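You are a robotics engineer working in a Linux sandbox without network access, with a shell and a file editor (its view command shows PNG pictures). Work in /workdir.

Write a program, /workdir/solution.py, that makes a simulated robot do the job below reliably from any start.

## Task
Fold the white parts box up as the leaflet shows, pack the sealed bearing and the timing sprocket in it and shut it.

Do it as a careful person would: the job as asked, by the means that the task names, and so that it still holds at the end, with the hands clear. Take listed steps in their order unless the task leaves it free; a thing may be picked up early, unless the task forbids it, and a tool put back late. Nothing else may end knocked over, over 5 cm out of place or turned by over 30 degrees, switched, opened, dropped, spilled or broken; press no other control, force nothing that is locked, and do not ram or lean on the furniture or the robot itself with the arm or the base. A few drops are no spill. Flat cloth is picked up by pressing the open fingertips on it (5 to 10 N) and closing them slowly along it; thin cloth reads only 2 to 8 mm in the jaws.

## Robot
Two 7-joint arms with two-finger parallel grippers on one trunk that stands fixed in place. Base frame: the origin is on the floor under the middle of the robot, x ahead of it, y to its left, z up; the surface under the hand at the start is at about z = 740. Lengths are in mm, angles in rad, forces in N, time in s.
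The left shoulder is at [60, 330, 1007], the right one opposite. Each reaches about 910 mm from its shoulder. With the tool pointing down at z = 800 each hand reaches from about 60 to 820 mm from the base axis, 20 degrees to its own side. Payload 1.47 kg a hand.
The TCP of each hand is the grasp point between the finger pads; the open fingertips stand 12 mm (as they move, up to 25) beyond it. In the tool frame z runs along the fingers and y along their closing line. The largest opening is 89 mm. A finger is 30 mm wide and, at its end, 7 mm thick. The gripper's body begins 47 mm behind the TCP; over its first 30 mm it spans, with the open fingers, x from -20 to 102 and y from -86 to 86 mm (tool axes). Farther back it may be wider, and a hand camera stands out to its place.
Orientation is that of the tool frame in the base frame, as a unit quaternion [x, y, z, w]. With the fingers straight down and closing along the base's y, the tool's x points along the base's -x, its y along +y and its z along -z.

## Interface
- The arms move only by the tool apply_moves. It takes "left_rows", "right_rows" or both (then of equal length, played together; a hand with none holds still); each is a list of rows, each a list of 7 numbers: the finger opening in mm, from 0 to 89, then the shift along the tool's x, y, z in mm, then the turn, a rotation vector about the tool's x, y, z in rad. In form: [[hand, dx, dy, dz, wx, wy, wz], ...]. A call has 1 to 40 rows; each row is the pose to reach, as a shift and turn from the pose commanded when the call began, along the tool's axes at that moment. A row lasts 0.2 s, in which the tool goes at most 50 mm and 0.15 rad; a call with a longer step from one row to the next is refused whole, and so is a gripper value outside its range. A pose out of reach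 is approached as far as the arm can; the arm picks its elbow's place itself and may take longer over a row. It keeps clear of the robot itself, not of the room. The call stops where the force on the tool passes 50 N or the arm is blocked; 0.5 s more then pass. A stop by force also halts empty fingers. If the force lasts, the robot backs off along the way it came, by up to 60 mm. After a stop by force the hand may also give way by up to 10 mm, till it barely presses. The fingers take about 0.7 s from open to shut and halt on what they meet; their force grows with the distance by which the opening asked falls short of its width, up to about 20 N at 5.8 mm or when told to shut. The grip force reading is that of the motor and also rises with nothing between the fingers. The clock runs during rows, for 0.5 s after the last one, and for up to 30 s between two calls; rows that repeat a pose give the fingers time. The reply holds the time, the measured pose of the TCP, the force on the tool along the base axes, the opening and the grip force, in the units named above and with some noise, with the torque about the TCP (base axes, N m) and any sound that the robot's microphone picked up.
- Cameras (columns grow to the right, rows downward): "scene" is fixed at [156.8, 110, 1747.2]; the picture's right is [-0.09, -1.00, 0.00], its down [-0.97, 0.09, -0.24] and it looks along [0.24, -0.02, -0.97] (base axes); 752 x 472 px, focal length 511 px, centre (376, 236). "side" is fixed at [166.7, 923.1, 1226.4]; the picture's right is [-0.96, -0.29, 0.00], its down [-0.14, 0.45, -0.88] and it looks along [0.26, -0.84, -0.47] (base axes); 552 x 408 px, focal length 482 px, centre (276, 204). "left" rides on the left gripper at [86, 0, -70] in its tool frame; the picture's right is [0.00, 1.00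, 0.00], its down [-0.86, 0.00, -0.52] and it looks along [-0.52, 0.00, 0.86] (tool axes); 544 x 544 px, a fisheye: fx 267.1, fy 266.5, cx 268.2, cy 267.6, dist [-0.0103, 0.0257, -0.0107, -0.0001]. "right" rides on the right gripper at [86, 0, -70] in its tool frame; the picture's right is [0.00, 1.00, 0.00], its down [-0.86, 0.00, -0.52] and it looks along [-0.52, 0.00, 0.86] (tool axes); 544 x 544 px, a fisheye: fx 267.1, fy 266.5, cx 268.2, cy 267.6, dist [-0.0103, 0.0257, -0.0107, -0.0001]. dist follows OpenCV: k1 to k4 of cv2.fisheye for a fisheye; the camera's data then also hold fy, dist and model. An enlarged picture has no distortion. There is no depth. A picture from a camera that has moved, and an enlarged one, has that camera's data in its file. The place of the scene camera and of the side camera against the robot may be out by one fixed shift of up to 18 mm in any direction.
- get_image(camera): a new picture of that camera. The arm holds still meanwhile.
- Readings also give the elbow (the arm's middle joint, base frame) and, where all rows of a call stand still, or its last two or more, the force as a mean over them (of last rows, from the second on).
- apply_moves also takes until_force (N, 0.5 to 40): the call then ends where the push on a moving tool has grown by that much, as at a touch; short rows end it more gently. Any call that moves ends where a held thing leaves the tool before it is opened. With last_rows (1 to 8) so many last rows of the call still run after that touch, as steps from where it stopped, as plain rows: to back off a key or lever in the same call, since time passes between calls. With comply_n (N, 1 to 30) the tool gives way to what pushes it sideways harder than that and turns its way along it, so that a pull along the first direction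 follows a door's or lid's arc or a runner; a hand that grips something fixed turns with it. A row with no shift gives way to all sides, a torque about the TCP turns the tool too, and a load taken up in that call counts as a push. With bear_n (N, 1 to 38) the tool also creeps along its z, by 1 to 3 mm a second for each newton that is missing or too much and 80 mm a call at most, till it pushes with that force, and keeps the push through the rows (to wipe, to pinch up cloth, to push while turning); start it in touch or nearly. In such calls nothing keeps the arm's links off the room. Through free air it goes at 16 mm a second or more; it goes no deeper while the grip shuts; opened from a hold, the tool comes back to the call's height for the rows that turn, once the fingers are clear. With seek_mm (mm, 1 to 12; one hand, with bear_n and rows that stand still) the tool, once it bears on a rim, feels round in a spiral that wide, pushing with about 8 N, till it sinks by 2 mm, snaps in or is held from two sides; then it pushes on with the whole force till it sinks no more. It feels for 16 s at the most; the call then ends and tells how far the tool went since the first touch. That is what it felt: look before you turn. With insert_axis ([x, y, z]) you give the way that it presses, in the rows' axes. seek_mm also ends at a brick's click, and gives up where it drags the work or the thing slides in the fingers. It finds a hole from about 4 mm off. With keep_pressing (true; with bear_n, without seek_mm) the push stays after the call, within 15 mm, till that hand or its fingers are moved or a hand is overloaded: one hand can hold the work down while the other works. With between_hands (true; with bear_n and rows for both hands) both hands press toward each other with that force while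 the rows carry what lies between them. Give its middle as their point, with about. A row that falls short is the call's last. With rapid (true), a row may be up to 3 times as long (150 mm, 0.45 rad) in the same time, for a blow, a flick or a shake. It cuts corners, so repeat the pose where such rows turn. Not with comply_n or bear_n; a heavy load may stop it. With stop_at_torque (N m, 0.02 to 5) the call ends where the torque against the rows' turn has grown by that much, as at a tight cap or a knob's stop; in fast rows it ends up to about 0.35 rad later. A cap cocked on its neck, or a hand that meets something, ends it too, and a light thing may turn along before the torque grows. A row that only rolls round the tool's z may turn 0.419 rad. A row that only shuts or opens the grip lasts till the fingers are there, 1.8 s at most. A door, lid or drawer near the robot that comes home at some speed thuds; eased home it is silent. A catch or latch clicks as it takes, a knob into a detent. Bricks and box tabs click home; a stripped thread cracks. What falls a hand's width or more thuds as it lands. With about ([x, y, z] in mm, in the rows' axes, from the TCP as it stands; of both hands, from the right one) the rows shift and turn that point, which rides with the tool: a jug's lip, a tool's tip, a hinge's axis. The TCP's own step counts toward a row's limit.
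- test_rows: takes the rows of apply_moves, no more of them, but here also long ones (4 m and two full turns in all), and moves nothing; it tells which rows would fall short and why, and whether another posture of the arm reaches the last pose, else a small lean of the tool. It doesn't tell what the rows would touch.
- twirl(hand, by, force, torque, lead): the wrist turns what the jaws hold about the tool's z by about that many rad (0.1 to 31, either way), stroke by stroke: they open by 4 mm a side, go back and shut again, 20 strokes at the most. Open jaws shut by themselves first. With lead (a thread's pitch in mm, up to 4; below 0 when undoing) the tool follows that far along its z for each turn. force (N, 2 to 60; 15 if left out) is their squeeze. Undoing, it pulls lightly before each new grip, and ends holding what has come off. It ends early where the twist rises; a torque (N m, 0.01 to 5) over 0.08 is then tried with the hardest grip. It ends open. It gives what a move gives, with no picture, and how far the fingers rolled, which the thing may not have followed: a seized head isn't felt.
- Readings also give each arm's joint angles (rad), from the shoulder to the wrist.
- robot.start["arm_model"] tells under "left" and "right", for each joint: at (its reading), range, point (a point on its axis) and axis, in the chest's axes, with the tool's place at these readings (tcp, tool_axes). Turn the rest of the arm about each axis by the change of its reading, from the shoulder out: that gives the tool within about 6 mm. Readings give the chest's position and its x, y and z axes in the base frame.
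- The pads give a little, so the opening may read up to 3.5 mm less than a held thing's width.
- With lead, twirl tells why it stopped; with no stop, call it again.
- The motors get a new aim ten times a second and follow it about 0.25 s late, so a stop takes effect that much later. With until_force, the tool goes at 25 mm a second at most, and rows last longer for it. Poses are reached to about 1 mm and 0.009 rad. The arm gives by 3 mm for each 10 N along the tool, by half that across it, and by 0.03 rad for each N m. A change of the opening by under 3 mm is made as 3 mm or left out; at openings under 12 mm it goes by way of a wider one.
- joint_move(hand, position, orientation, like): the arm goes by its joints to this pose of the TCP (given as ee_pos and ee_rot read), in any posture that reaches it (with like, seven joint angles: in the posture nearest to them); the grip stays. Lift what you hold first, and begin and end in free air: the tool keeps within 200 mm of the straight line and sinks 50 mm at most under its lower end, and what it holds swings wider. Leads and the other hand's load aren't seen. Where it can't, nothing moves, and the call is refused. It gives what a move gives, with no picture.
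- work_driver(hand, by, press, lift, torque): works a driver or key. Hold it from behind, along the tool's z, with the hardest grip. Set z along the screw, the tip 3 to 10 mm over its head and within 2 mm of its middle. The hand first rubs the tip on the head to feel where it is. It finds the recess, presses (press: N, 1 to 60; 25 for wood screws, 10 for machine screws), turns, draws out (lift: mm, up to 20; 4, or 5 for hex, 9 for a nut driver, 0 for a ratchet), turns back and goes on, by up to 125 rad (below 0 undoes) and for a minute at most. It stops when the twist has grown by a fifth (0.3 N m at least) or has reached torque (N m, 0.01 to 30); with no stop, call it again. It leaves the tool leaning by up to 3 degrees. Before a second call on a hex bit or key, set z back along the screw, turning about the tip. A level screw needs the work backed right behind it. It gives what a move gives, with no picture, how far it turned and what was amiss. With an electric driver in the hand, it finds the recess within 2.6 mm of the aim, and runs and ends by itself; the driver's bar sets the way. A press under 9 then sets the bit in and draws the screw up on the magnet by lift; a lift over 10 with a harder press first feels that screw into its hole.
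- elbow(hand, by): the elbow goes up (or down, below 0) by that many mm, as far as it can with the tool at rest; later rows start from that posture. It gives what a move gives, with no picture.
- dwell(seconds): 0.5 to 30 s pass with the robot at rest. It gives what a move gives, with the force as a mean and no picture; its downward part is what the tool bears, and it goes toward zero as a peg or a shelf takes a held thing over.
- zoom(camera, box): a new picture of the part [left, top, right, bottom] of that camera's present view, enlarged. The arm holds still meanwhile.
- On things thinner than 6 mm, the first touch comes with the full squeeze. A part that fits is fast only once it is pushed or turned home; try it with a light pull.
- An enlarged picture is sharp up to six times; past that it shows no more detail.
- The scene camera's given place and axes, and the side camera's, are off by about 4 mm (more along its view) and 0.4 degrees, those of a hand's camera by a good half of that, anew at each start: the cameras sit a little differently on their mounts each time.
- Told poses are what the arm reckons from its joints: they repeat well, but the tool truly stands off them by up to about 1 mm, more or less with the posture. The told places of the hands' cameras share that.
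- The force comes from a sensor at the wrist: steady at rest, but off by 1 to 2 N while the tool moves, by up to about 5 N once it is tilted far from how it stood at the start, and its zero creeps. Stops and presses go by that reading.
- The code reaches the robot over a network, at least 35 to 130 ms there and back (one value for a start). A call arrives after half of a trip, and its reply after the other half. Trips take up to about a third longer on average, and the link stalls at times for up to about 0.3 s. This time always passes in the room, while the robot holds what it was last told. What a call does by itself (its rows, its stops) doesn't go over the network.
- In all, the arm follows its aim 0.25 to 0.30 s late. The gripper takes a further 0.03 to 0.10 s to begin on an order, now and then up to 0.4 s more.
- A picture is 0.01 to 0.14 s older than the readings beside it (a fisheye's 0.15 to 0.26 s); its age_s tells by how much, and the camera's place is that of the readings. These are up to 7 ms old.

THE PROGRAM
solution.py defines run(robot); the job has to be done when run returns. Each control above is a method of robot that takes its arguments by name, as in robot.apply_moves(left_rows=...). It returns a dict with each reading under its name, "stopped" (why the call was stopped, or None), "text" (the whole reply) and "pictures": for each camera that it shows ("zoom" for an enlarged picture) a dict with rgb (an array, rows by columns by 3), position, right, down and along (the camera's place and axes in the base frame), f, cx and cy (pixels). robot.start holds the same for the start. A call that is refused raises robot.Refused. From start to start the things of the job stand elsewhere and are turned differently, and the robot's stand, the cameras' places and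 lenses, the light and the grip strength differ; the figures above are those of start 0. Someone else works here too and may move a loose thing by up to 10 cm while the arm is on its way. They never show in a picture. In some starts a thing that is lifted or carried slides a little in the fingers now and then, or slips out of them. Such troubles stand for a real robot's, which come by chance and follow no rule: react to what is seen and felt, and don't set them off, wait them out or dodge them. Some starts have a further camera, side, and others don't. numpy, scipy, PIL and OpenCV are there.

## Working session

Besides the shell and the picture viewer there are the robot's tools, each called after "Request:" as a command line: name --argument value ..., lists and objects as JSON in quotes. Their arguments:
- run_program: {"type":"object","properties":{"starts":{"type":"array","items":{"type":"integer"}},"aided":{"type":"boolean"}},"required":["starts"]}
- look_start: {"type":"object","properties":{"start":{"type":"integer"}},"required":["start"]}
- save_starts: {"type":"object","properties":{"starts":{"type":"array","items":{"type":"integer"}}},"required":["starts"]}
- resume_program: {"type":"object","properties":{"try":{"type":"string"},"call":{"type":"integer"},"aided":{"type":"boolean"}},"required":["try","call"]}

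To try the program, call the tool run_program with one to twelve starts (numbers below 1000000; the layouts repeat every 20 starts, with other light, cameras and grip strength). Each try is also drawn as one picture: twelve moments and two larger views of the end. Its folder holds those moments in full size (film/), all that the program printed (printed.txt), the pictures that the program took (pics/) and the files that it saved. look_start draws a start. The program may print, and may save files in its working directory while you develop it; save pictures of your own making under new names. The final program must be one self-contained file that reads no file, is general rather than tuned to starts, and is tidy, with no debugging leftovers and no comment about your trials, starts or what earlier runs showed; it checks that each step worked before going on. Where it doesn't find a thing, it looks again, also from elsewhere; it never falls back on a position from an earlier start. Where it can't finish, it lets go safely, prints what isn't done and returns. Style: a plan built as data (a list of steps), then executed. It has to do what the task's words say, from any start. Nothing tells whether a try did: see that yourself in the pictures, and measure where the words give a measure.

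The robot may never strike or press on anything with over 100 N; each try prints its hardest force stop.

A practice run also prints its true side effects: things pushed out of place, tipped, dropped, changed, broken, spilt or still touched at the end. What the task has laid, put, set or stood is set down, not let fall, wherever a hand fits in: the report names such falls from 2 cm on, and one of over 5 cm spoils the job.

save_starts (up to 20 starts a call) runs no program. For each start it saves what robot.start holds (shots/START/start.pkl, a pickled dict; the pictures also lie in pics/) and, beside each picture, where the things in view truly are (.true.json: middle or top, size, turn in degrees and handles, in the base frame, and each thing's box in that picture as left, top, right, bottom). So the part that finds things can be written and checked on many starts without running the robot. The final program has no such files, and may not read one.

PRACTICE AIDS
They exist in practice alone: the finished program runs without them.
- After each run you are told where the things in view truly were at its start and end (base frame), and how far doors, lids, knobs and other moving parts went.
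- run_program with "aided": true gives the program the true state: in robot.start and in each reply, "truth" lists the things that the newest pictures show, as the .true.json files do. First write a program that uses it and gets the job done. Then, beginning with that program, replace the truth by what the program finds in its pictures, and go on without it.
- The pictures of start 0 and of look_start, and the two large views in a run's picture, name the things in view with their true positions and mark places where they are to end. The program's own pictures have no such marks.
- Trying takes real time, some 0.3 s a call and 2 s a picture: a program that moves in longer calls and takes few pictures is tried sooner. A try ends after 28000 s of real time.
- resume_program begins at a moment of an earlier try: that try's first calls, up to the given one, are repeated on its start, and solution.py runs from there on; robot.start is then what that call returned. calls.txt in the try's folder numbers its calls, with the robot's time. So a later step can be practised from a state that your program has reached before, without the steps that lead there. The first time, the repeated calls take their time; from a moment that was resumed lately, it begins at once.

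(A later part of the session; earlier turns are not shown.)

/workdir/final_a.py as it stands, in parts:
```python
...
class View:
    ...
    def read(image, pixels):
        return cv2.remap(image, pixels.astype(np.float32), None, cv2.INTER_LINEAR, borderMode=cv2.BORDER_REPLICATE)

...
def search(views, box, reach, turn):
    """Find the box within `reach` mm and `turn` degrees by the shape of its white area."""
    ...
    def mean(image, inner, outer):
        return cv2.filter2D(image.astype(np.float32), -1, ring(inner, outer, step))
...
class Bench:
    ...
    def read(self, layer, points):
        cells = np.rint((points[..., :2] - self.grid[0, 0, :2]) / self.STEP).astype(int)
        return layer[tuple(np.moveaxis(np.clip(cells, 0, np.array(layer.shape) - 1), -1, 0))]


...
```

View /workdir/runs/066_start76/film.png

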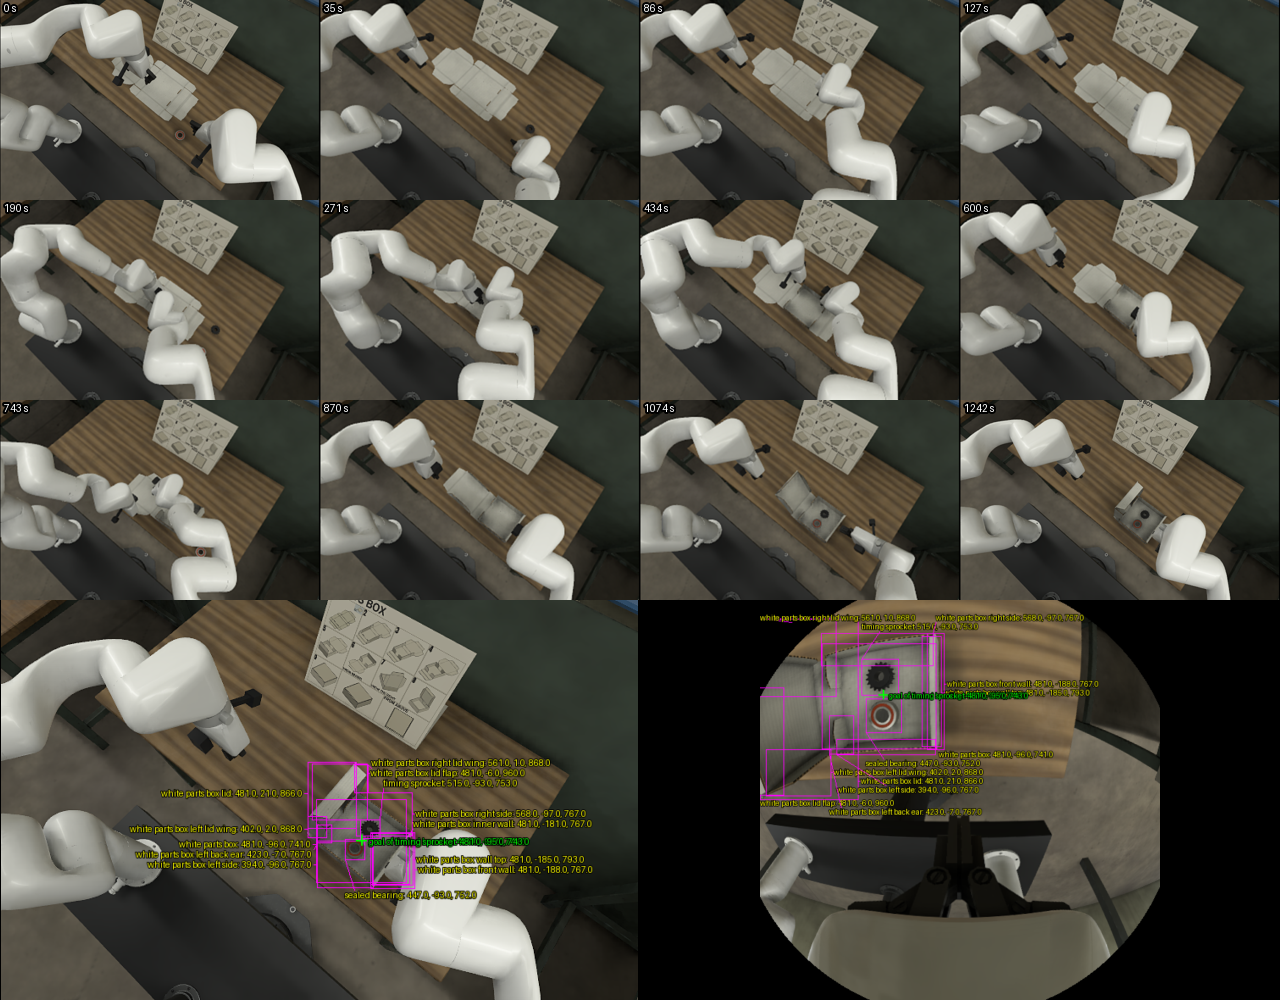

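View /workdir/runs/066_start78/film.png

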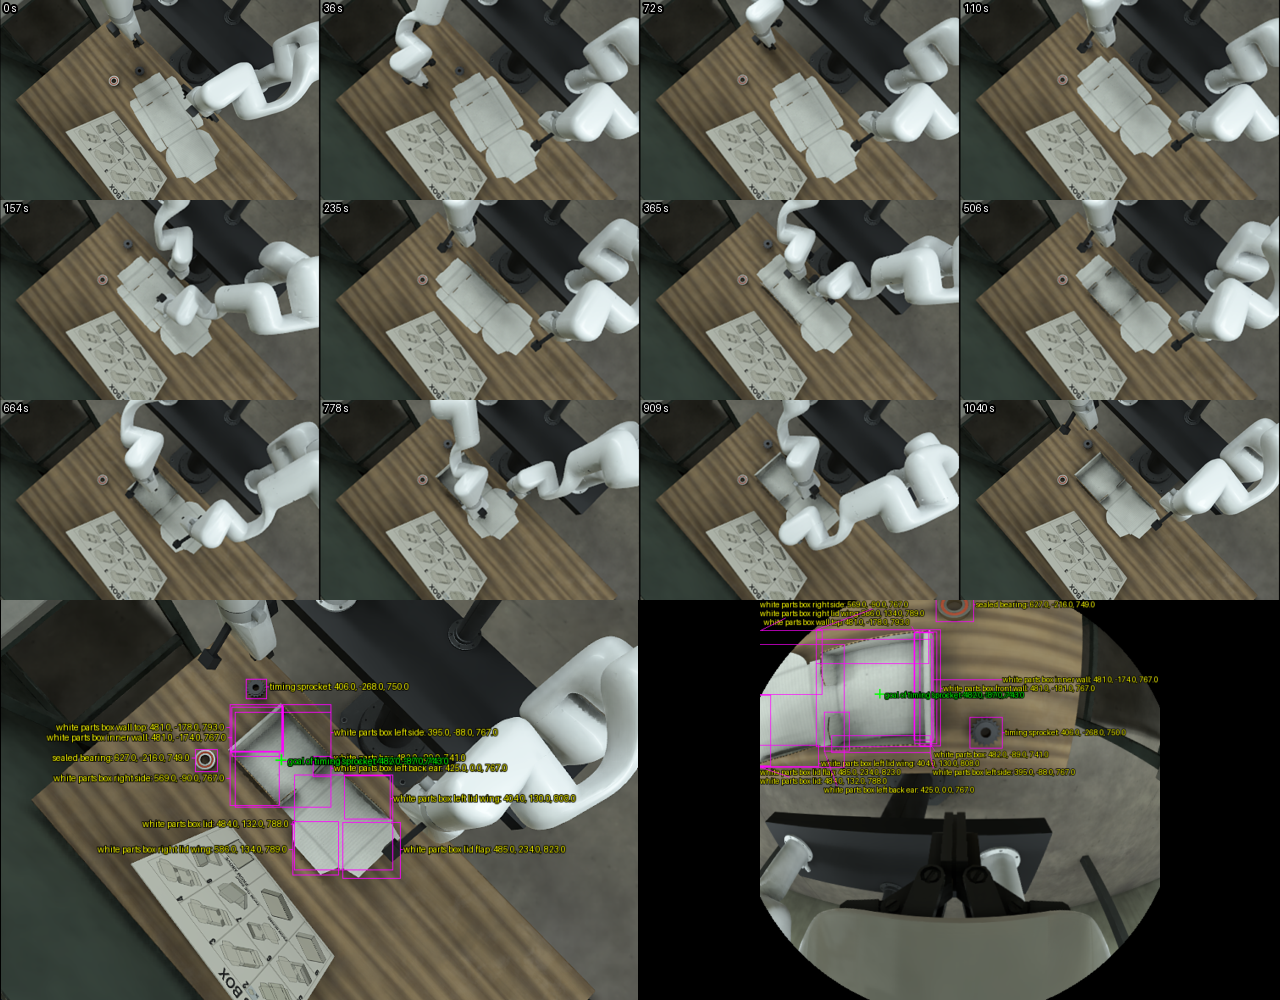

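```bash
cd /workdir/dev; ./mk "PEEKS=['shut']"; cat lg; cat stat.py
```

```text
#!/bin/bash
# lg RUN 'from' 'to'
sed -n "/== $2/,/== $3/p" /workdir/runs/$1/log.txt | sed -E 's/Ef-[=?][0-9]+ Ef\+[=?][0-9]+ Eb-[=?][0-9]+ Eb\+[=?][0-9]+ //; s/S-[=?][0-9]+ S\+[=?][0-9]+ //; s/ +/ /g; s/\[ /[/g' | cut -c1-${4:-170}
import sys,re
for r in sys.argv[1:]:
    L=open(f'/workdir/runs/{r}/log.txt').read().split('== ')[1:]
    o=[]
    for b in L:
        h=b.split('\n')[0].rsplit(' t=',1)[0]
        n=len(re.findall(r'^   (?:seen \[|LOST)',b,re.M)); p=re.findall(r'prise \S+ \[.*?\] \[\s*(\S+)',b)
        t=re.findall(r'TROUBLE.* : (.*)',b)
        if n>1 or len(p)>1 or t: o.append(f"{h}: looks {n} prise {p} {t}")
    print(r,re.findall(r'END.*',L[-1]),'prise F',re.findall(r'prise \S+ \[.*?\] \[\s*(\S+)',''.join(L)),'confirm min',min(re.findall(r'confirm (\S+)',''.join(L))),'agree min',min(re.findall(r'agree (\S+)',''.join(L))));[print('    ',x) for x in o]
    print('    ',re.findall(r'true.*',L[-1])[-1][:170])
```

Request:
run_program --starts '[73,76,78]' --aided true

```text
start 73: the program ran to its end; ended at 1092 s after 587 calls; force stops 0; side effects: none; picture: runs/067_start73/film.png
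truly, at the start (base frame, mm): white parts box middle [535.0, 61.0, 741.0], turned -21.0 degrees; sealed bearing middle [541.0, -216.0, 749.0], turned -160.0 degrees; white parts box inside top [536.0, 63.0, 743.0], turned -21.0 degrees; timing sprocket middle [730.0, -181.0, 750.0], turned -112.0 degrees; white parts box left side middle [430.0, 101.0, 741.0], turned to 0.0 degrees (shut 90.0, open 0.0); white parts box left back ear middle [471.0, 210.0, 741.0], turned to 0.0 degrees (shut 90.0, open 0.0); white parts box back wall middle [576.0, 171.0, 741.0], turned to -0.0 degrees (shut 90.0, open 0.0); white parts box inner wall middle [473.0, -102.0, 741.0], turned to 0.0 degrees (shut 90.0, open 0.0); white parts box left front ear middle [389.0, -9.0, 741.0], turned to -0.0 degrees (shut 90.0, open 0.0); white parts box wall top middle [483.0, -76.0, 741.0], turned to -0.0 degrees (shut 90.0, open 0.0); white parts box front wall middle [494.0, -49.0, 741.0], turned to -0.0 degrees (shut 90.0, open 0.0); white parts box left lid wing middle [522.0, 315.0, 741.0], turned to 0.0 degrees (shut 90.0, open 0.0); white parts box lid middle [616.0, 276.0, 741.0], turned to 0.0 degrees (shut 90.0, open 0.0); white parts box right front ear middle [598.0, -88.0, 741.0], turned to -0.0 degrees (shut 90.0, open 0.0); white parts box right side middle [640.0, 22.0, 741.0], turned to 0.0 degrees (shut 90.0, open 0.0); white parts box right back ear middle [681.0, 131.0, 741.0], turned to 0.0 degrees (shut 90.0, open 0.0)
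truly, at the end (base frame, mm): white parts box inside top [500.0, -90.0, 743.0], turned -4.0 degrees; white parts box wall top middle [494.0, -180.0, 793.0], turned to 88.8 degrees (shut 90.0, open 0.0); white parts box front wall middle [493.0, -183.0, 767.0], turned to 89.4 degrees (shut 90.0, open 0.0); white parts box inner wall middle [494.0, -176.0, 768.0], turned to 90.4 degrees (shut 90.0, open 0.0); white parts box lid flap middle [494.0, -171.0, 768.0], turned to 87.0 degrees (shut 90.0, open 0.0); white parts box lid middle [500.0, -85.0, 791.0], turned to 92.9 degrees (shut 90.0, open 0.0); white parts box left lid wing middle [419.0, -82.0, 771.0], turned to 93.2 degrees (shut 90.0, open 0.0); white parts box left side middle [413.0, -85.0, 767.0], turned to 89.4 degrees (shut 90.0, open 0.0); white parts box right lid wing middle [583.0, -93.0, 771.0], turned to 87.9 degrees (shut 90.0, open 0.0); white parts box right side middle [586.0, -97.0, 767.0], turned to 89.4 degrees (shut 90.0, open 0.0); white parts box back wall middle [506.0, 1.0, 767.0], turned to 88.2 degrees (shut 90.0, open 0.0)
truly, parts that move: white parts box left side turns from 90 (shut) to 0 (open) degrees: 0 at the start, 0 to 145.8 on the way, 89.4 at the end; white parts box left back ear turns from 90 (shut) to 0 (open) degrees: 0 at the start, -26.9 to 171.1 on the way, 89.5 at the end; white parts box back wall turns from 90 (shut) to 0 (open) degrees: -0 at the start, -1.9 to 89.7 on the way, 88.2 at the end; white parts box inner wall turns from 90 (shut) to 0 (open) degrees: 0 at the start, 0 to 108.6 on the way, 90.4 at the end; white parts box left front ear turns from 90 (shut) to 0 (open) degrees: -0 at the start, -26.9 to 169.9 on the way, 89.6 at the end; white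 parts box wall top turns from 90 (shut) to 0 (open) degrees: -0 at the start, -0 to 98.2 on the way, 88.8 at the end; white parts box front wall turns from 90 (shut) to 0 (open) degrees: -0 at the start, -0 to 90.7 on the way, 89.4 at the end; white parts box left lid wing turns from 90 (shut) to 0 (open) degrees: 0 at the start, 0 to 172 on the way, 93.2 at the end
The box is folded, packed and shut.

start 76: the program ran to its end; ended at 1108 s after 613 calls; force stops 0; side effects: none; picture: runs/067_start76/film.png
truly, at the start (base frame, mm): white parts box middle [564.0, 100.0, 741.0], turned -2.0 degrees; sealed bearing middle [410.0, -139.0, 749.0], turned -41.0 degrees; white parts box inside top [564.0, 102.0, 743.0], turned -2.0 degrees; timing sprocket middle [536.0, -243.0, 750.0], turned -106.0 degrees; white parts box left side middle [452.0, 103.0, 741.0], turned to 0.0 degrees (shut 90.0, open 0.0); white parts box left back ear middle [456.0, 220.0, 741.0], turned to 0.0 degrees (shut 90.0, open 0.0); white parts box left front ear middle [449.0, -14.0, 741.0], turned to -0.0 degrees (shut 90.0, open 0.0); white parts box back wall middle [568.0, 217.0, 741.0], turned to -0.0 degrees (shut 90.0, open 0.0); white parts box inner wall middle [559.0, -75.0, 741.0], turned to 0.0 degrees (shut 90.0, open 0.0); white parts box front wall middle [561.0, -17.0, 741.0], turned to -0.0 degrees (shut 90.0, open 0.0); white parts box wall top middle [560.0, -46.0, 741.0], turned to -0.0 degrees (shut 90.0, open 0.0); white parts box left lid wing middle [469.0, 335.0, 741.0], turned to 0.0 degrees (shut 90.0, open 0.0); white parts box right side middle [676.0, 96.0, 741.0], turned to 0.0 degrees (shut 90.0, open 0.0); white parts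 box lid middle [571.0, 329.0, 741.0], turned to 0.0 degrees (shut 90.0, open 0.0); white parts box right back ear middle [680.0, 213.0, 741.0], turned to 0.0 degrees (shut 90.0, open 0.0); white parts box right front ear middle [673.0, -21.0, 741.0], turned to -0.0 degrees (shut 90.0, open 0.0)
truly, at the end (base frame, mm): white parts box inside top [484.0, -89.0, 743.0], turned 1.0 degrees; white parts box wall top middle [485.0, -179.0, 793.0], turned to 89.4 degrees (shut 90.0, open 0.0); white parts box front wall middle [485.0, -182.0, 767.0], turned to 89.4 degrees (shut 90.0, open 0.0); white parts box lid flap middle [485.0, -171.0, 768.0], turned to 86.4 degrees (shut 90.0, open 0.0); white parts box inner wall middle [485.0, -175.0, 767.0], turned to 89.8 degrees (shut 90.0, open 0.0); white parts box lid middle [484.0, -84.0, 791.0], turned to 93.4 degrees (shut 90.0, open 0.0); white parts box left lid wing middle [404.0, -87.0, 771.0], turned to 96.4 degrees (shut 90.0, open 0.0); white parts box left side middle [397.0, -91.0, 767.0], turned to 89.4 degrees (shut 90.0, open 0.0); white parts box right lid wing middle [563.0, -86.0, 771.0], turned to 97.8 degrees (shut 90.0, open 0.0); white parts box right side middle [571.0, -90.0, 767.0], turned to 89.4 degrees (shut 90.0, open 0.0); white parts box back wall middle [483.0, 2.0, 767.0], turned to 87.6 degrees (shut 90.0, open 0.0)
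truly, parts that move: white parts box left side turns from 90 (shut) to 0 (open) degrees: 0 at the start, 0 to 144.9 on the way, 89.4 at the end; white parts box left back ear turns from 90 (shut) to 0 (open) degrees: 0 at the start, -24.3 to 170.3 on the way, 89.5 at the end; white parts box left front ear turns from 90 (shut) to 0 (open) degrees: -0 at the start, -24.4 to 170.2 on the way, 89.6 at the end; white parts box back wall turns from 90 (shut) to 0 (open) degrees: -0 at the start, -0.1 to 89.4 on the way, 87.6 at the end; white parts box inner wall turns from 90 (shut) to 0 (open) degrees: 0 at the start, 0 to 109.3 on the way, 89.8 at the end; white parts box front wall turns from 90 (shut) to 0 (open) degrees: -0 at the start, -0 to 90.7 on the way, 89.4 at the end; white parts box wall top turns from 90 (shut) to 0 (open) degrees: -0 at the start, -0 to 98.2 on the way, 89.4 at the end; white parts box left lid wing turns from 90 (shut) to 0 (open) degrees: 0 at the start, 0 to 170.1 on the way, 96.4 at the end
The box is folded, packed and shut.

start 78: the program ran to its end; ended at 1470 s after 838 calls; force stops 0; side effects: none; picture: runs/067_start78/film.png
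truly, at the start (base frame, mm): white parts box middle [508.0, 129.0, 741.0], turned -11.0 degrees; sealed bearing middle [589.0, -173.0, 749.0], turned -23.0 degrees; white parts box inside top [508.0, 130.0, 743.0], turned -11.0 degrees; timing sprocket middle [460.0, -121.0, 750.0], turned 37.0 degrees; white parts box left side middle [398.0, 151.0, 741.0], turned to 0.0 degrees (shut 90.0, open 0.0); white parts box left back ear middle [421.0, 265.0, 741.0], turned to 0.0 degrees (shut 90.0, open 0.0); white parts box back wall middle [531.0, 244.0, 741.0], turned to -0.0 degrees (shut 90.0, open 0.0); white parts box left front ear middle [374.0, 36.0, 741.0], turned to -0.0 degrees (shut 90.0, open 0.0); white parts box front wall middle [484.0, 14.0, 741.0], turned to -0.0 degrees (shut 90.0, open 0.0); white parts box left lid wing middle [454.0, 377.0, 741.0], turned to 0.0 degrees (shut 90.0, open 0.0); white parts box wall top middle [479.0, -15.0, 741.0], turned to -0.0 degrees (shut 90.0, open 0.0); white parts box inner wall middle [473.0, -42.0, 741.0], turned to 0.0 degrees (shut 90.0, open 0.0); white parts box right side middle [618.0, 106.0, 741.0], turned to 0.0 degrees (shut 90.0, open 0.0); white parts box lid middle [553.0, 353.0, 741.0], turned to 0.0 degrees (shut 90.0, open 0.0); white parts box right back ear middle [641.0, 221.0, 741.0], turned to 0.0 degrees (shut 90.0, open 0.0); white parts box right front ear middle [594.0, -9.0, 741.0], turned to -0.0 degrees (shut 90.0, open 0.0)
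truly, at the end (base frame, mm): white parts box middle [481.0, -96.0, 741.0], turned 0.0 degrees; white parts box inside top [481.0, -94.0, 743.0], turned 0.0 degrees; white parts box wall top middle [481.0, -185.0, 793.0], turned to 89.7 degrees (shut 90.0, open 0.0); white parts box front wall middle [481.0, -188.0, 767.0], turned to 89.4 degrees (shut 90.0, open 0.0); white parts box lid flap middle [481.0, -176.0, 769.0], turned to 86.6 degrees (shut 90.0, open 0.0); white parts box inner wall middle [481.0, -181.0, 767.0], turned to 89.5 degrees (shut 90.0, open 0.0); white parts box lid middle [481.0, -89.0, 791.0], turned to 93.1 degrees (shut 90.0, open 0.0); white parts box left lid wing middle [401.0, -92.0, 771.0], turned to 95.1 degrees (shut 90.0, open 0.0); white parts box left side middle [394.0, -96.0, 767.0], turned to 89.4 degrees (shut 90.0, open 0.0); white parts box right lid wing middle [560.0, -92.0, 772.0], turned to 97.6 degrees (shut 90.0, open 0.0); white parts box right side middle [568.0, -96.0, 767.0], turned to 89.4 degrees (shut 90.0, open 0.0); white parts box back wall middle [481.0, -3.0, 767.0], turned to 87.6 degrees (shut 90.0, open 0.0); leaflet middle [802.0, 141.0, 873.0], turned -94.0 degrees
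truly, parts that move: white parts box left side turns from 90 (shut) to 0 (open) degrees: 0 at the start, 0 to 145.2 on the way, 89.4 at the end; white parts box left back ear turns from 90 (shut) to 0 (open) degrees: 0 at the start, -25 to 171.3 on the way, 89.5 at the end; white parts box back wall turns from 90 (shut) to 0 (open) degrees: -0 at the start, -1.9 to 89.6 on the way, 87.6 at the end; white parts box left front ear turns from 90 (shut) to 0 (open) degrees: -0 at the start, -25.1 to 170.5 on the way, 89.6 at the end; white parts box front wall turns from 90 (shut) to 0 (open) degrees: -0 at the start, -0 to 90.8 on the way, 89.4 at the end; white parts box left lid wing turns from 90 (shut) to 0 (open) degrees: 0 at the start, 0 to 167.2 on the way, 95.1 at the end; white parts box wall top turns from 90 (shut) to 0 (open) degrees: -0 at the start, -0 to 98.2 on the way, 89.7 at the end; white parts box inner wall turns from 90 (shut) to 0 (open) degrees: 0 at the start, 0 to 110.5 on the way, 89.5 at the end
TROUBLE fold the far wing : the card's edge is not where it was seen
TROUBLE fold the far wing : the card's edge slid off the finger
TROUBLE fold the far wing : the card's edge slid off the finger
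The box is folded, packed and shut.
```

```bash
cd /workdir/dev; python3 stat.py 067_start73 067_start76 067_start78; ./lg 067_start78 'fold the near wing' 'fold the flap'; ./lg 067_start73 'shut the lid' 'zzz' 230;  ./lg 067_start76 'shut the lid' 'zzz' 230
```

```text
067_start73 ['END t= 1092.0'] prise F ['10.', '10.', '4.7', '7.', '10.6', '9.9', '10.2'] confirm min 0.57 agree min 0.93
     true [499.8 -91.2  -4. ] S-=89 S+=89 Ef-=90 Ef+=90 Eb-=90 Eb+?88 F=89 T=89 I=90 B?88 L=93 W-=93 W+=88 P=87 b[-53.2  60.6  12. ] s[53.8 -8.1 13. ] tilt 0
067_start76 ['END t= 1107.5'] prise F ['10.1', '10.3', '4.6', '6.9', '7.5', '9.8', '5.4'] confirm min 0.60 agree min 0.92
     true [484.2 -90.6   0.7] S-=89 S+=89 Ef-=90 Ef+=90 Eb-=90 Eb+?89 F=89 T=89 I=90 B=88 L=93 W-=96 W+=98 P=86 b[-33.2   1.   12. ] s[34.8  0.2 13. ] tilt 0
067_start78 ['END t= 1469.5'] prise F ['10.3', '10.5', '4.5', '7.4', '8.9', '0.1', '0.1', '0.3', '0.2', '0.1', '0.1', '-0.1', '10.6', '4.9'] confirm min 0.61 agree min 0.89
     fold the far front ear: looks 2 prise [] []
     fold the far wing: looks 4 prise ['0.1', '0.1', '0.3', '0.2', '0.1', '0.1', '-0.1', '10.6'] ["the card's edge is not where it was seen", "the card's edge slid off the finger", "the card's edge slid off the finger"]
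     true [480.8 -96.1   0. ] S-=89 S+=89 Ef-=90 Ef+=90 Eb-=90 Eb+?88 F=89 T=90 I=90 B?88 L=93 W-=95 W+=98 P=87 b[-34.8  -0.9  12. ] s[34.2  0.1 13. ] tilt 0
== fold the near wing t=725 call=416
 confirm 0.77 moved 1.7
 bear [-3.9 -6.7 -0.6]
 bear [-3.9 -1.6 3.9]
 touch [42.8 0.7] [2.6 0.5]
 seat [43. -0.4] [3.9 1.6]
 bear [-1.8 0.6 1.7]
 bear [-1.9 0.7 1.7]
 bear [-1.3 -0.2 2.6]
 bite [42.8 0.4] [8.4 -0.6]
 seat [42.9 -0.6] [3.7 1.5]
 bear [-2.8 1.4 2.1]
 bear [-1.8 0.7 2. ]
 bear [-1.9 0.6 2.2]
 bite [42.7 0.4] [11.1 -0.2]
 prise -1.6 [22.1 35.2] [8.9 5.6]
 over 173 [-31.8 9.5] [-0.6 4.2]
 true [482.3 -89.4 -0.7] F=89 T=90 I=89 B?24 L=-1 W-=96 b[146.2 -124.9 9. ] s[-74.1 -179.5 10. ] tilt 0
 seen [482.8 -90.9 -0.3] F=84 T=82 I=83 B=23 L=-2 W-=96 agree 0.94
 VISION ERR [0.6 -1.5 0.4] {'F': -6, 'T': -8, 'I': -7}
 parts b[145.8 -124.4] s[-73.9 -180.2] []
== fold the far wing t=801 call=457
 confirm 0.74 moved 1.6
 bear [-5.4 -7.7 3.8]
 bear [-3.3 -5.3 3.7]
 bear [-3. -3.6 4.6]
TROUBLE fold the far wing : the card's edge is not where it was seen
 true [482. -89.6 -0.7] F=89 T=90 I=89 B?23 L=-1 W-=96 b[146.5 -124.6 9. ] s[-73.9 -179.3 10. ] tilt 0
 seen [482.9 -90.8 -0.3] F=86 T=82 I=83 B=23 L=-2 W-=96 agree 0.97
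 VISION ERR [0.9 -1.2 0.3] {'T': -8, 'I': -7}
 parts b[145.8 -124.4] s[-74.2 -180.6] []
 confirm 0.81 moved 1.5
 bear [-4. -5.9 2.7]
 bear [-3.5 -5.1 3.7]
 bear [-3.3 -3.4 4.3]
 touch [39.1 2.1] [1.6 1.9]
 seat [38.7 2.1] [2.1 3.5]
 bear [4.8 -1.2 -4.4]
 bear [5.5 -1.8 -4. ]
 bear [5.7 -0.9 -2.8]
 bite [34.8 2.1] [2.5 4.8]
 seat [34.6 1.9] [2. 3.6]
 bear [7. -2. -6.3]
 bear [8.3 -1.8 -5.5]
 bear [7.7 -1.6 -5.1]
 bite [29.2 1.9] [3.3 7.1]
 prise -15.1 [8.4 27.5] [0.1 0. ]
 touch [38.8 2. ] [1.4 2. ]
 seat [38.5 2. ] [2.2 3.6]
 bear [6.2 -1.4 -5. ]
 bear [6.9 -1.6 -4.2]
 bear [6.3 -1.8 -5.2]
 bite [33.7 1.9] [3.2 7.2]
 seat [33.5 2. ] [2.1 3.7]
 bear [8.4 -2.7 -7.7]
 bear [9. -1.3 -5.1]
 bear [9. -2.2 -6.1]
 bite [26.9 2. ] [3.6 8.1]
 prise -17.4 [5.2 26.5] [0.1 0.1]
 touch [38.9 2. ] [1.4 1.8]
 seat [38.4 2. ] [2. 3.3]
 bear [6.8 -1.8 -5.9]
 bear [7.5 -1.8 -4.9]
 bear [7.3 -2.2 -5.2]
 bite [33.5 2. ] [3.4 7.2]
 seat [32.8 2.1] [1.3 3.9]
 bear [9.6 -3.2 -8.9]
 bear [10.1 -1.4 -6.1]
 bear [10.5 -2.3 -5.7]
 bite [25.4 1.8] [3.8 7.7]
 prise -18.9 [4.3 26.2] [0.3 -0.1]
TROUBLE fold the far wing : the card's edge slid off the finger
 true [481.7 -89.9 -0.4] F=89 T=90 I=89 B?23 L=-1 W-=96 b[146.3 -125. 9. ] s[-74.3 -178.7 10. ] tilt 0
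 seen [482.5 -91.3 -0.2] F=88 T=82 I=83 B=22 L=-2 W-=96 agree 0.96
 VISION ERR [0.8 -1.4 0.2] {'T': -8, 'I': -7}
 parts b[146. -124.1] s[-73.9 -179.6] []
 confirm 0.83 moved 1.5
 bear [-4.1 -7.5 4.1]
 bear [-4.8 -5.1 4.8]
 bear [-3. -4.3 3.9]
 touch [36.9 2.2] [1.4 2.4]
 seat [36.1 2.1] [2. 3.9]
 bear [4.9 -0.7 -5. ]
 bear [6. -1.6 -3.2]
 bear [5.5 -1.5 -3.9]
 bite [31.7 2. ] [2.7 5.9]
 seat [31.7 2.2] [2. 3.1]
 bear [7.1 -1.9 -6.2]
 bear [7.8 -1.6 -5.3]
 bear [7.5 -1.8 -5.3]
 bite [25.9 2.1] [3.5 7.3]
 prise -18.4 [5.2 27.8] [0.2 -0.2]
 touch [36.7 2.1] [1.7 2.3]
 seat [36.3 2.3] [2.1 4. ]
 bear [5.9 -1.2 -4.9]
 bear [6.6 -1.4 -4. ]
 bear [6.3 -2. -5.1]
 bite [31.2 2.2] [3.2 7.1]
 seat [31.4 2.2] [1.5 3.2]
 bear [8.6 -2.6 -7.6]
 bear [9.5 -1.4 -5.2]
 bear [9.4 -3.1 -6.5]
 bite [24.4 2.1] [3.2 8.5]
 prise -19.9 [2.7 26.1] [0.1 0. ]
 touch [40. 2.] [1.5 2.7]
 seat [39.7 2. ] [2.5 5.2]
 bear [6.2 -1.7 -7.9]
 bear [8. -1.4 -4.8]
 bear [8.2 -1.6 -4.6]
 bite [34.6 2.1] [2.5 6.6]
 seat [34.9 2.1] [1.6 2.7]
 bear [10. -2.6 -7.7]
 bear [10.9 -2.3 -6.3]
 bear [9.9 -2.3 -7.7]
 bite [28.4 2.1] [4.4 9.7]
 prise -15.9 [5.9 25. ] [0.1 0. ]
TROUBLE fold the far wing : the card's edge slid off the finger
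 true [481.7 -90.4 -0.4] F=89 T=90 I=89 B?22 L=-1 W-=96 b[146.3 -124.5 9. ] s[-74.3 -178.2 10. ] tilt 0
 seen [482.7 -91.6 -0.2] F=88 T=82 I=83 B=22 L=-3 W-=96 agree 0.96
 VISION ERR [1. -1.2 0.2] {'T': -8, 'I': -7}
 parts b[145.7 -123.9] s[-74.3 -179.5] []
 confirm 0.84 moved 1.5
 bear [-4.2 -5.7 0.7]
 bear [-3.9 -4.8 4. ]
 bear [-2.4 -3. 2.9]
 touch [40. 2.1] [1.7 3.4]
 seat [39.6 2.1] [2.3 5.2]
 bear [4.7 -1.5 -6.3]
 bear [5.8 -1. -3.8]
 bear [6. -1.8 -4.1]
 bite [36.5 2.1] [2.2 6.1]
 seat [37.9 2. ] [1.8 4.1]
 bear [7.5 -2.7 -6.7]
 bear [7.7 -1.5 -5.2]
 bear [8.2 -1.3 -4.5]
 bite [32.7 2.2] [2.8 6.5]
 prise -11.6 [12.4 27.2] [-0.1 0.2]
 touch [42.6 1.8] [2.8 0.4]
 seat [42.5 -0.4] [3.9 0. ]
 bear [2.8 -2.3 -4.4]
 bear [3.3 -0.6 -1.7]
 bear [0.2 -0.2 -0.4]
 bite [42.7 -0.5] [9.3 2.4]
 seat [42.5 -0.5] [3. 0.2]
 bear [4.1 -4. -5.7]
 bear [4.2 0.7 -3.6]
 bear [3.2 -2.8 -2.2]
 bite [42.6 -0.3] [9.4 4.2]
 prise -1.7 [26.5 31.5] [10.6 4.9]
 over 173 [-31.8 6.2] [0.5 5.5]
 true [480.5 -90.6 0. ] F=89 T=90 I=89 B?22 L=-1 W-=96 W+=98 b[146.5 -125.4 9. ] s[-74.5 -177.4 10. ] tilt 0
 seen [481.8 -92.1 0.1] F=89 T=82 I=83 B=21 L=-3 W-=96 W+=99 P=1 agree 0.97
 VISION ERR [1.3 -1.5 0.1] {'T': -8, 'I': -7}
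 parts b[146. -124.1] s[-74.2 -178.6] []
== fold the flap t=1226 call=691
== shut the lid t=1036 call=555
 confirm 0.57 moved 1.2
 over | L [1. 45.2 78.7] F[-1.1 -0.4 -0.7] w0 R [-0.7 -96.9 38.4] F[-0.2 -1. -0.2] w0 | F=89 T=89 I=90 B=90 L=63 W-=98 W+=98 P=60 [-11.5 0.2] 0
 flap | L [1. 45.2 78.5] F[-0.7 -1.2 -0.7] w0 R [0.1 -86.9 102.4] F[0.1 -0.1 -0.1] w0 | F=89 T=89 I=90 B=86 L=73 W-=98 W+=98 P=60 [-11.5 0.2] 0
 aimed | L [0.2 98.6 37.1] F[0.2 3.7 -0.6] w0 R [0.5 -77.8 89.5] F[1.3 -2.9 0.8] w0 | F=89 T=89 I=90 B=86 L=74 W-?97 W+=98 P=95 [-11.8 -0.4] 0
 in | L [0.3 98.1 36.9] F[0.6 2.6 -1.1] w0 R [0.1 -82.1 60.7] F[0. -3.6 0.2] w0 | F=89 T=89 I=90 B=87 L=83 W-?97 W+=98 P=98 [-11.8 -0.4] 0
 pressed | L [0.3 97.1 37.1] F[0.3 0.3 -0.3] w0 R [0. -65.8 54. ] F[-0. 0.1 -0.1] w0 | F=89 T=89 I=90 B=88 L=93 W-?97 W+=88 P=87 [-11.8 -1.7] 0
 true [499.8 -91.2 -4. ] F=89 T=89 I=90 B?88 L=93 W-=93 W+=88 P=87 b[-53.2 60.6 12. ] s[53.8 -8.1 13. ] tilt 0
 seen [499. -90.3 -4.2] F=89 T=87 I=91 B=87 L=94 W-=97 W+=99 P=86 agree 1.00
 VISION ERR [-0.9 0.9 -0.2] {'W-': 4, 'W+': 11}
 parts b[-22. -0.] s[50.8 4.4] ['bearing', 'sprocket']
END t= 1092.0
== shut the lid t=1053 call=581
 confirm 0.60 moved 0.5
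 over | L [-0.6 45.7 79. ] F[-0.4 0.4 0.4] w0 R [0. -97. 38.] F[-0. -0.7 -0.4] w0 | F=89 T=89 I=90 B=89 L=64 W-=97 W+=98 P=59 [-0.6 -0.3] 0
 flap | L [-0.7 45.4 78.9] F[-0.1 -0.1 -0.1] w0 R [0.4 -87.3 102.9] F[-0.1 -0.1 0.2] w0 | F=89 T=89 I=90 B=86 L=73 W-=97 W+=98 P=59 [-0.6 -0.3] 0
 aimed | L [-0.4 98.9 37.4] F[-0.1 3.1 0. ] w0 R [0.7 -78.4 89.2] F[-0.1 -2.9 1.2] w0 | F=89 T=89 I=90 B=86 L=74 W-=97 W+=98 P=93 [-0.6 -0.3] 0
 in | L [-0.4 97.9 37.7] F[0.3 2.1 -0.3] w0 R [0.3 -82.3 59.7] F[-0.3 -3.3 0.8] w0 | F=89 T=89 I=90 B=87 L=83 W-=96 W+=98 P=97 [-0.6 -0.3] 0
 pressed | L [-0.4 97.4 37.6] F[-0.1 0.1 -0.1] w0 R [0.1 -66.3 53.9] F[0.1 0.7 0.2] w0 | F=89 T=89 I=90 B=88 L=93 W-=96 W+=98 P=86 [-0.6 -1. ] 0
 true [484.2 -90.6 0.7] F=89 T=89 I=90 B=88 L=93 W-=96 W+=98 P=86 b[-33.2 1. 12. ] s[34.8 0.2 13. ] tilt 0
 seen [484.4 -90.7 0.4] F=89 T=87 I=91 B=86 L=94 W-=97 W+=99 P=84 agree 0.99
 VISION ERR [0.2 -0.1 -0.2] {'S-': 5}
 parts b[-33.2 1.5] s[36. 1.6] ['bearing', 'sprocket']
END t= 1107.5
```

```bash
cd /workdir; grep -H "^TROUBLE" runs/05[2-9]*/log.txt runs/06*/log.txt | cut -c1-170 | grep -v "06[2-5]_"; echo; grep -H -A1 "^   touch" runs/055*/log.txt runs/061*/log.txt runs/067*/log.txt > /dev/null; python3 - <<'E'
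import re,glob,collections,numpy as np
D=collections.defaultdict(list)
for f in sorted(glob.glob('/workdir/runs/055*/log.txt')+glob.glob('/workdir/runs/061*/log.txt')+glob.glob('/workdir/runs/067*/log.txt')):
    for b in open(f).read().split('== ')[1:]:
        h=b.split('\n')[0].rsplit(' t=',1)[0]
        m=re.search(r'touch \[(.*?)\] \[(.*?)\]\n\s+seat \[(.*?)\] \[(.*?)\]',b)
        if m:
            v=[float(x) for g in m.groups() for x in g.split()]
            bi=re.findall(r'bite \[(.*?)\] \[(.*?)\]',b)[1]; v+=[float(x) for g in bi for x in g.split()]
            D[h].append(v)
np.set_printoptions(precision=1,suppress=True,linewidth=200)
for h,v in D.items():
    v=np.array(v); print(h,len(v)); print('   mean',v.mean(0),'\n   min ',v.min(0),'\n   max ',v.max(0))
E
```

```text
runs/052_start13/log.txt:TROUBLE roll the inner wall down till its tabs click : a move was cut short (out of reach)
runs/052_start13/log.txt:TROUBLE roll the inner wall down till its tabs click : a move was cut short (out of reach)
runs/052_start13/log.txt:TROUBLE roll the inner wall down till its tabs click : a move was cut short (out of reach)
runs/052_start13/log.txt:TROUBLE roll the inner wall down till its tabs click : a move was cut short (out of reach)
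runs/052_start14/log.txt:TROUBLE fold the near side : the card's edge slid off the finger
runs/052_start14/log.txt:TROUBLE fold the near side : the card's edge slid off the finger
runs/052_start14/log.txt:TROUBLE fold the near side : the card's edge slid off the finger
runs/052_start14/log.txt:TROUBLE fold the near side : the card's edge slid off the finger
runs/052_start2/log.txt:TROUBLE roll the inner wall down till its tabs click : a move was cut short (out of reach)
runs/052_start2/log.txt:TROUBLE fold the near wing : the card's edge slid off the finger
runs/052_start2/log.txt:TROUBLE fold the near wing : the card's edge slid off the finger
runs/052_start2/log.txt:TROUBLE fold the near wing : the card's edge slid off the finger
runs/052_start2/log.txt:TROUBLE fold the near wing : the card's edge slid off the finger
runs/052_start5/log.txt:TROUBLE roll the inner wall down till its tabs click : a move was cut short (out of reach)
runs/052_start5/log.txt:TROUBLE fold the near wing : the card's edge slid off the finger
runs/052_start5/log.txt:TROUBLE fold the near wing : the card's edge slid off the finger
runs/052_start5/log.txt:TROUBLE fold the near wing : the card's edge slid off the finger
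runs/052_start5/log.txt:TROUBLE fold the near wing : the card's edge slid off the finger
runs/052_start8/log.txt:TROUBLE roll the inner wall down till its tabs click : a move was cut short (out of reach)
runs/052_start8/log.txt:TROUBLE fold the near wing : the card's edge slid off the finger
runs/052_start8/log.txt:TROUBLE fold the near wing : the card's edge slid off the finger
runs/052_start8/log.txt:TROUBLE fold the near wing : the card's edge slid off the finger
runs/052_start8/log.txt:TROUBLE fold the near wing : the card's edge slid off the finger
runs/053_start13/log.txt:TROUBLE fold the near wing : a move was cut short (stopped in row 9 (right hand): the arm was blocked; the commanded pose is now the measured one
runs/053_start13/log.txt:TROUBLE fold the near wing : a move was cut short (stopped in row 9 (right hand): the arm was blocked; the commanded pose is now the measured one
runs/053_start13/log.txt:TROUBLE fold the near wing : a move was cut short (stopped in row 9 (right hand): the arm was blocked; the commanded pose is now the measured one
runs/053_start13/log.txt:TROUBLE fold the near wing : a move was cut short (stopped in row 9 (right hand): the arm was blocked; the commanded pose is now the measured one
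runs/053_start14/log.txt:TROUBLE fold the near wing : a move was cut short (out of reach)
runs/053_start14/log.txt:TROUBLE fold the near wing : a move was cut short (out of reach)
runs/053_start14/log.txt:TROUBLE fold the near wing : a move was cut short (out of reach)
runs/053_start14/log.txt:TROUBLE fold the near wing : a move was cut short (out of reach)
runs/053_start2/log.txt:TROUBLE fold the near wing : a move was cut short (stopped in row 8 (right hand): the arm was blocked; the commanded pose is now the measured one)
runs/053_start2/log.txt:TROUBLE fold the near wing : a move was cut short (stopped in row 8 (right hand): the arm was blocked; the commanded pose is now the measured one)
runs/053_start2/log.txt:TROUBLE fold the near wing : a move was cut short (stopped in row 8 (right hand): the arm was blocked; the commanded pose is now the measured one)
runs/053_start2/log.txt:TROUBLE fold the near wing : a move was cut short (stopped in row 8 (right hand): the arm was blocked; the commanded pose is now the measured one)
runs/053_start4/log.txt:TROUBLE fold the near back ear : a move was cut short (stopped in row 4 (left hand): the force on the tool passed its limit at 60 N (the readings 
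runs/053_start5/log.txt:TROUBLE slide the blank to a free place : a move was cut short (out of reach)
runs/054_start13/log.txt:TROUBLE pack the sprocket : a move was cut short (out of reach)
runs/054_start13/log.txt:TROUBLE pack the sprocket : the sprocket cannot be found
runs/054_start13/log.txt:TROUBLE pack the sprocket : the sprocket cannot be found
runs/054_start13/log.txt:TROUBLE pack the sprocket : the sprocket cannot be found
runs/054_start14/log.txt:TROUBLE move the bearing out of the way : the jaws did not get the bearing
runs/054_start6/log.txt:TROUBLE move the bearing out of the way : the jaws did not get the bearing
runs/054_start9/log.txt:TROUBLE move the bearing out of the way : the jaws did not get the bearing
runs/055_start21/log.txt:TROUBLE move the bearing out of the way : the jaws did not get the bearing
runs/055_start33/log.txt:TROUBLE pack the sprocket : a move was cut short (stopped in row 3 (right hand): the held thing left the tool; the commanded pose is now the meas
runs/059_start27/log.txt:TROUBLE fold the back wall : the card's edge slid off the finger
runs/061_start49/log.txt:TROUBLE move the bearing out of the way : the jaws did not get the bearing
runs/061_start51/log.txt:TROUBLE pack the bearing : the jaws did not get the bearing
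runs/067_start78/log.txt:TROUBLE fold the far wing : the card's edge is not where it was seen
runs/067_start78/log.txt:TROUBLE fold the far wing : the card's edge slid off the finger
runs/067_start78/log.txt:TROUBLE fold the far wing : the card's edge slid off the finger

fold the near side 27
   mean [51.1  1.5  2.8  0.5 51.1  0.5  4.8  4.2 49.2  0.8  9.9  0.3] 
   min  [50.   0.9  1.4 -0.4 50.1 -0.3  3.   2.6 48.1 -0.1  8.3 -1. ] 
   max  [52.5  1.9  4.3  1.7 52.5  1.1  6.6  6.2 50.8  1.4 11.5  2.9]
fold the far side 27
   mean [50.   2.1  2.9  0.1 49.8  0.8  4.   1.  47.3  0.8  8.6  3.7] 
   min  [40.3  1.4  1.4 -0.3 38.9  0.2  1.9 -0.2 20.4  0.2  2.3  2.6] 
   max  [51.3  2.9  4.5  2.1 51.3  2.2  5.2  3.3 49.9  2.3 10.   6.7]
raise the front wall 27
   mean [105.6   1.5   2.6   0.  105.6   0.5   4.4   3.1 104.5   0.5   5.6   1.3] 
   min  [104.6   0.7   1.5  -0.6 104.6  -0.4   2.8   0.4 103.6  -0.1   4.1  -0.1] 
   max  [106.9   1.9   4.2   0.6 106.8   1.1   7.3   5.7 106.    1.    6.6   3.1]
fold the near wing 27
   mean [42.7  1.2  3.5  0.9 42.7  0.4  6.1  5.3 42.3  1.1 11.5 -0.2] 
   min  [41.8  0.5  1.7 -0.3 41.8 -0.4  3.9  1.3 40.8  0.3 10.2 -1. ] 
   max  [43.5  1.8  6.1  2.4 43.5  0.8  9.4  8.3 43.3  1.7 12.6  1.3]
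fold the far wing 27
   mean [42.8  1.9  2.9  0.1 42.8  0.7  4.2  1.  41.8  0.7  8.8  3.4] 
   min  [39.1  0.4  1.6 -0.4 38.7  0.1  2.1 -0.2 29.2 -0.5  3.3  2.1] 
   max  [43.7  3.1  5.3  2.2 43.6  2.1  6.6  4.2 43.8  1.9 10.3  7.1]
fold the flap 27
   mean [43.4  1.4  3.4  0.2 43.4  0.4  4.7  2.7 42.2  0.5 11.   1.2] 
   min  [41.7  0.8  2.  -0.2 42.  -0.5  3.1  0.9 39.7 -0.3  9.3 -0.3] 
   max  [44.9  1.8  5.   0.7 44.8  0.9  7.9  5.1 44.1  1.  12.   3. ]
fold the back wall 15
   mean [184.5   1.5   3.1   0.5 184.6   0.4   4.7   3.5 183.8   0.5   5.8   1.6] 
   min  [183.9   0.8   2.6  -0.1 183.6   0.1   3.4   2.3 182.9   0.1   4.8   0.9] 
   max  [185.    2.    4.2   1.6 185.6   0.8   6.4   5.9 185.    0.9   6.7   2.9]
```

```bash
cd /workdir; sed -n 560,686p runs/066_start76/calls.txt | awk '{printf "%s:%s:%s ", $1,$2,substr($4,1,3)}'; echo; ls runs/066_start76/pics | grep png | tail -32 | tr '\n' ' '; ls runs/066_start76/film; cat dev/mont.py
```

```text
560:1009.7:get 561:1009.8:get 562:1011.5:app 563:1013.7:app 564:1015.0:app 565:1017.2:app 566:1018.6:app 567:1018.8:get 568:1020.1:app 569:1022.1:app 570:1022.2:get 571:1024.3:app 572:1025.6:app 573:1028.8:app 574:1030.9:app 575:1032.1:app 576:1033.4:app 577:1034.7:app 578:1035.9:app 579:1037.2:app 580:1039.2:app 581:1040.1:app 582:1041.3:app 583:1043.2:app 584:1045.4:app 585:1046.9:app 586:1047.0:get 587:1047.2:get 588:1048.7:app 589:1050.0:app 590:1052.6:app 591:1055.1:app 592:1055.2:get 593:1055.3:get 594:1056.3:app 595:1058.1:app 596:1058.9:app 597:1060.6:app 598:1061.4:app 599:1062.3:app 600:1064.7:app 601:1065.9:app 602:1066.0:get 603:1066.2:get 604:1069.8:app 605:1071.1:app 606:1073.7:app 607:1076.3:app 608:1076.5:get 609:1076.6:get 610:1078.3:app 611:1081.3:app 612:1087.8:app 613:1091.0:app 614:1093.5:app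 615:1095.9:app 616:1097.6:app 617:1099.4:app 618:1101.7:app 619:1102.7:app 620:1104.4:app 621:1106.6:app 622:1115.3:dwe 623:1117.1:app 624:1118.8:app 625:1119.6:app 626:1120.8:app 627:1123.0:app 628:1124.2:app 629:1124.4:get 630:1124.5:get 631:1129.1:app 632:1130.3:app 633:1133.0:app 634:1135.4:app 635:1135.5:get 636:1135.7:get 637:1138.2:app 638:1140.6:app 639:1146.1:app 640:1149.3:app 641:1151.8:app 642:1154.2:app 643:1155.9:app 644:1157.7:app 645:1160.0:app 646:1161.0:app 647:1162.7:app 648:1165.0:app 649:1173.6:dwe 650:1175.4:app 651:1177.1:app 652:1178.0:app 653:1179.1:app 654:1181.2:app 655:1182.5:app 656:1184.8:joi 657:1185.8:app 658:1186.0:get 659:1186.1:get 660:1189.3:app 661:1190.5:app 662:1193.2:app 663:1195.6:app 664:1195.8:get 665:1195.9:get 666:1197.6:app 667:1200.1:app 668:1204.7:app 669:1208.0:app 670:1210.4:app 671:1212.9:app 672:1214.5:app 673:1216.4:app 674:1218.7:app 675:1219.7:app 676:1221.4:app 677:1223.6:app 678:1232.2:dwe 679:1234.1:app 680:1235.7:app 681:1236.7:app 682:1237.8:app 683:1240.0:app 684:1241.2:app 685:1241.3:get 686:1241.5:get 
536_left.png 537_right.png 566_left.png 567_right.png 572_right.png 573_left.png 589_left.png 590_right.png 596_right.png 599_left.png 615_left.png 616_right.png 623_right.png 626_left.png 642_left.png 643_right.png 648_right.png 649_left.png 658_left.png 659_right.png 665_right.png 666_left.png 686_left.png 687_right.png 693_right.png 694_left.png 716_left.png 717_right.png 723_right.png 724_left.png 744_left.png 745_right.png 00_0s.png
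01_35s.png
02_86s.png
03_127s.png
04_190s.png
05_271s.png
06_434s.png
07_600s.png
08_743s.png
09_870s.png
10_1074s.png
11_1242s.png
import sys,glob
from PIL import Image, ImageDraw
def mont(fs,cols=2,w=None,out='/workdir/v/m.png'):
    ims=[Image.open(f).convert('RGB') for f in fs]
    if w: ims=[i.resize((w,int(i.height*w/i.width)),Image.LANCZOS) for i in ims]
    W=max(i.width for i in ims); H=max(i.height for i in ims)
    im=Image.new('RGB',(W*cols,H*((len(ims)+cols-1)//cols)))
    for k,i in enumerate(ims):
        ImageDraw.Draw(i).text((3,3),fs[k].split('/')[-1][:-4],fill=(255,255,0))
        im.paste(i,((k%cols)*W,(k//cols)*H))
    im.save(out)
if __name__=='__main__':
    # mont.py run(-1 = last) pattern cols width [slice]
    runs=sorted(glob.glob('/workdir/runs/*'),key=lambda r:int(r.split('/')[-1].split('_')[0]))
    k=int(sys.argv[1]); r=runs[k] if k<0 else [x for x in runs if int(x.split('/')[-1].split('_')[0])==k][0]
    fs=sorted(sum([glob.glob(r+'/pics/*'+p+'*.png') for p in sys.argv[2].split(',')],[]))
    if len(sys.argv)>5: fs=eval('fs['+sys.argv[5]+']')
    print(r,[f.split('/')[-1] for f in fs])
    mont(fs,int(sys.argv[3]),int(sys.argv[4]) or None)
```

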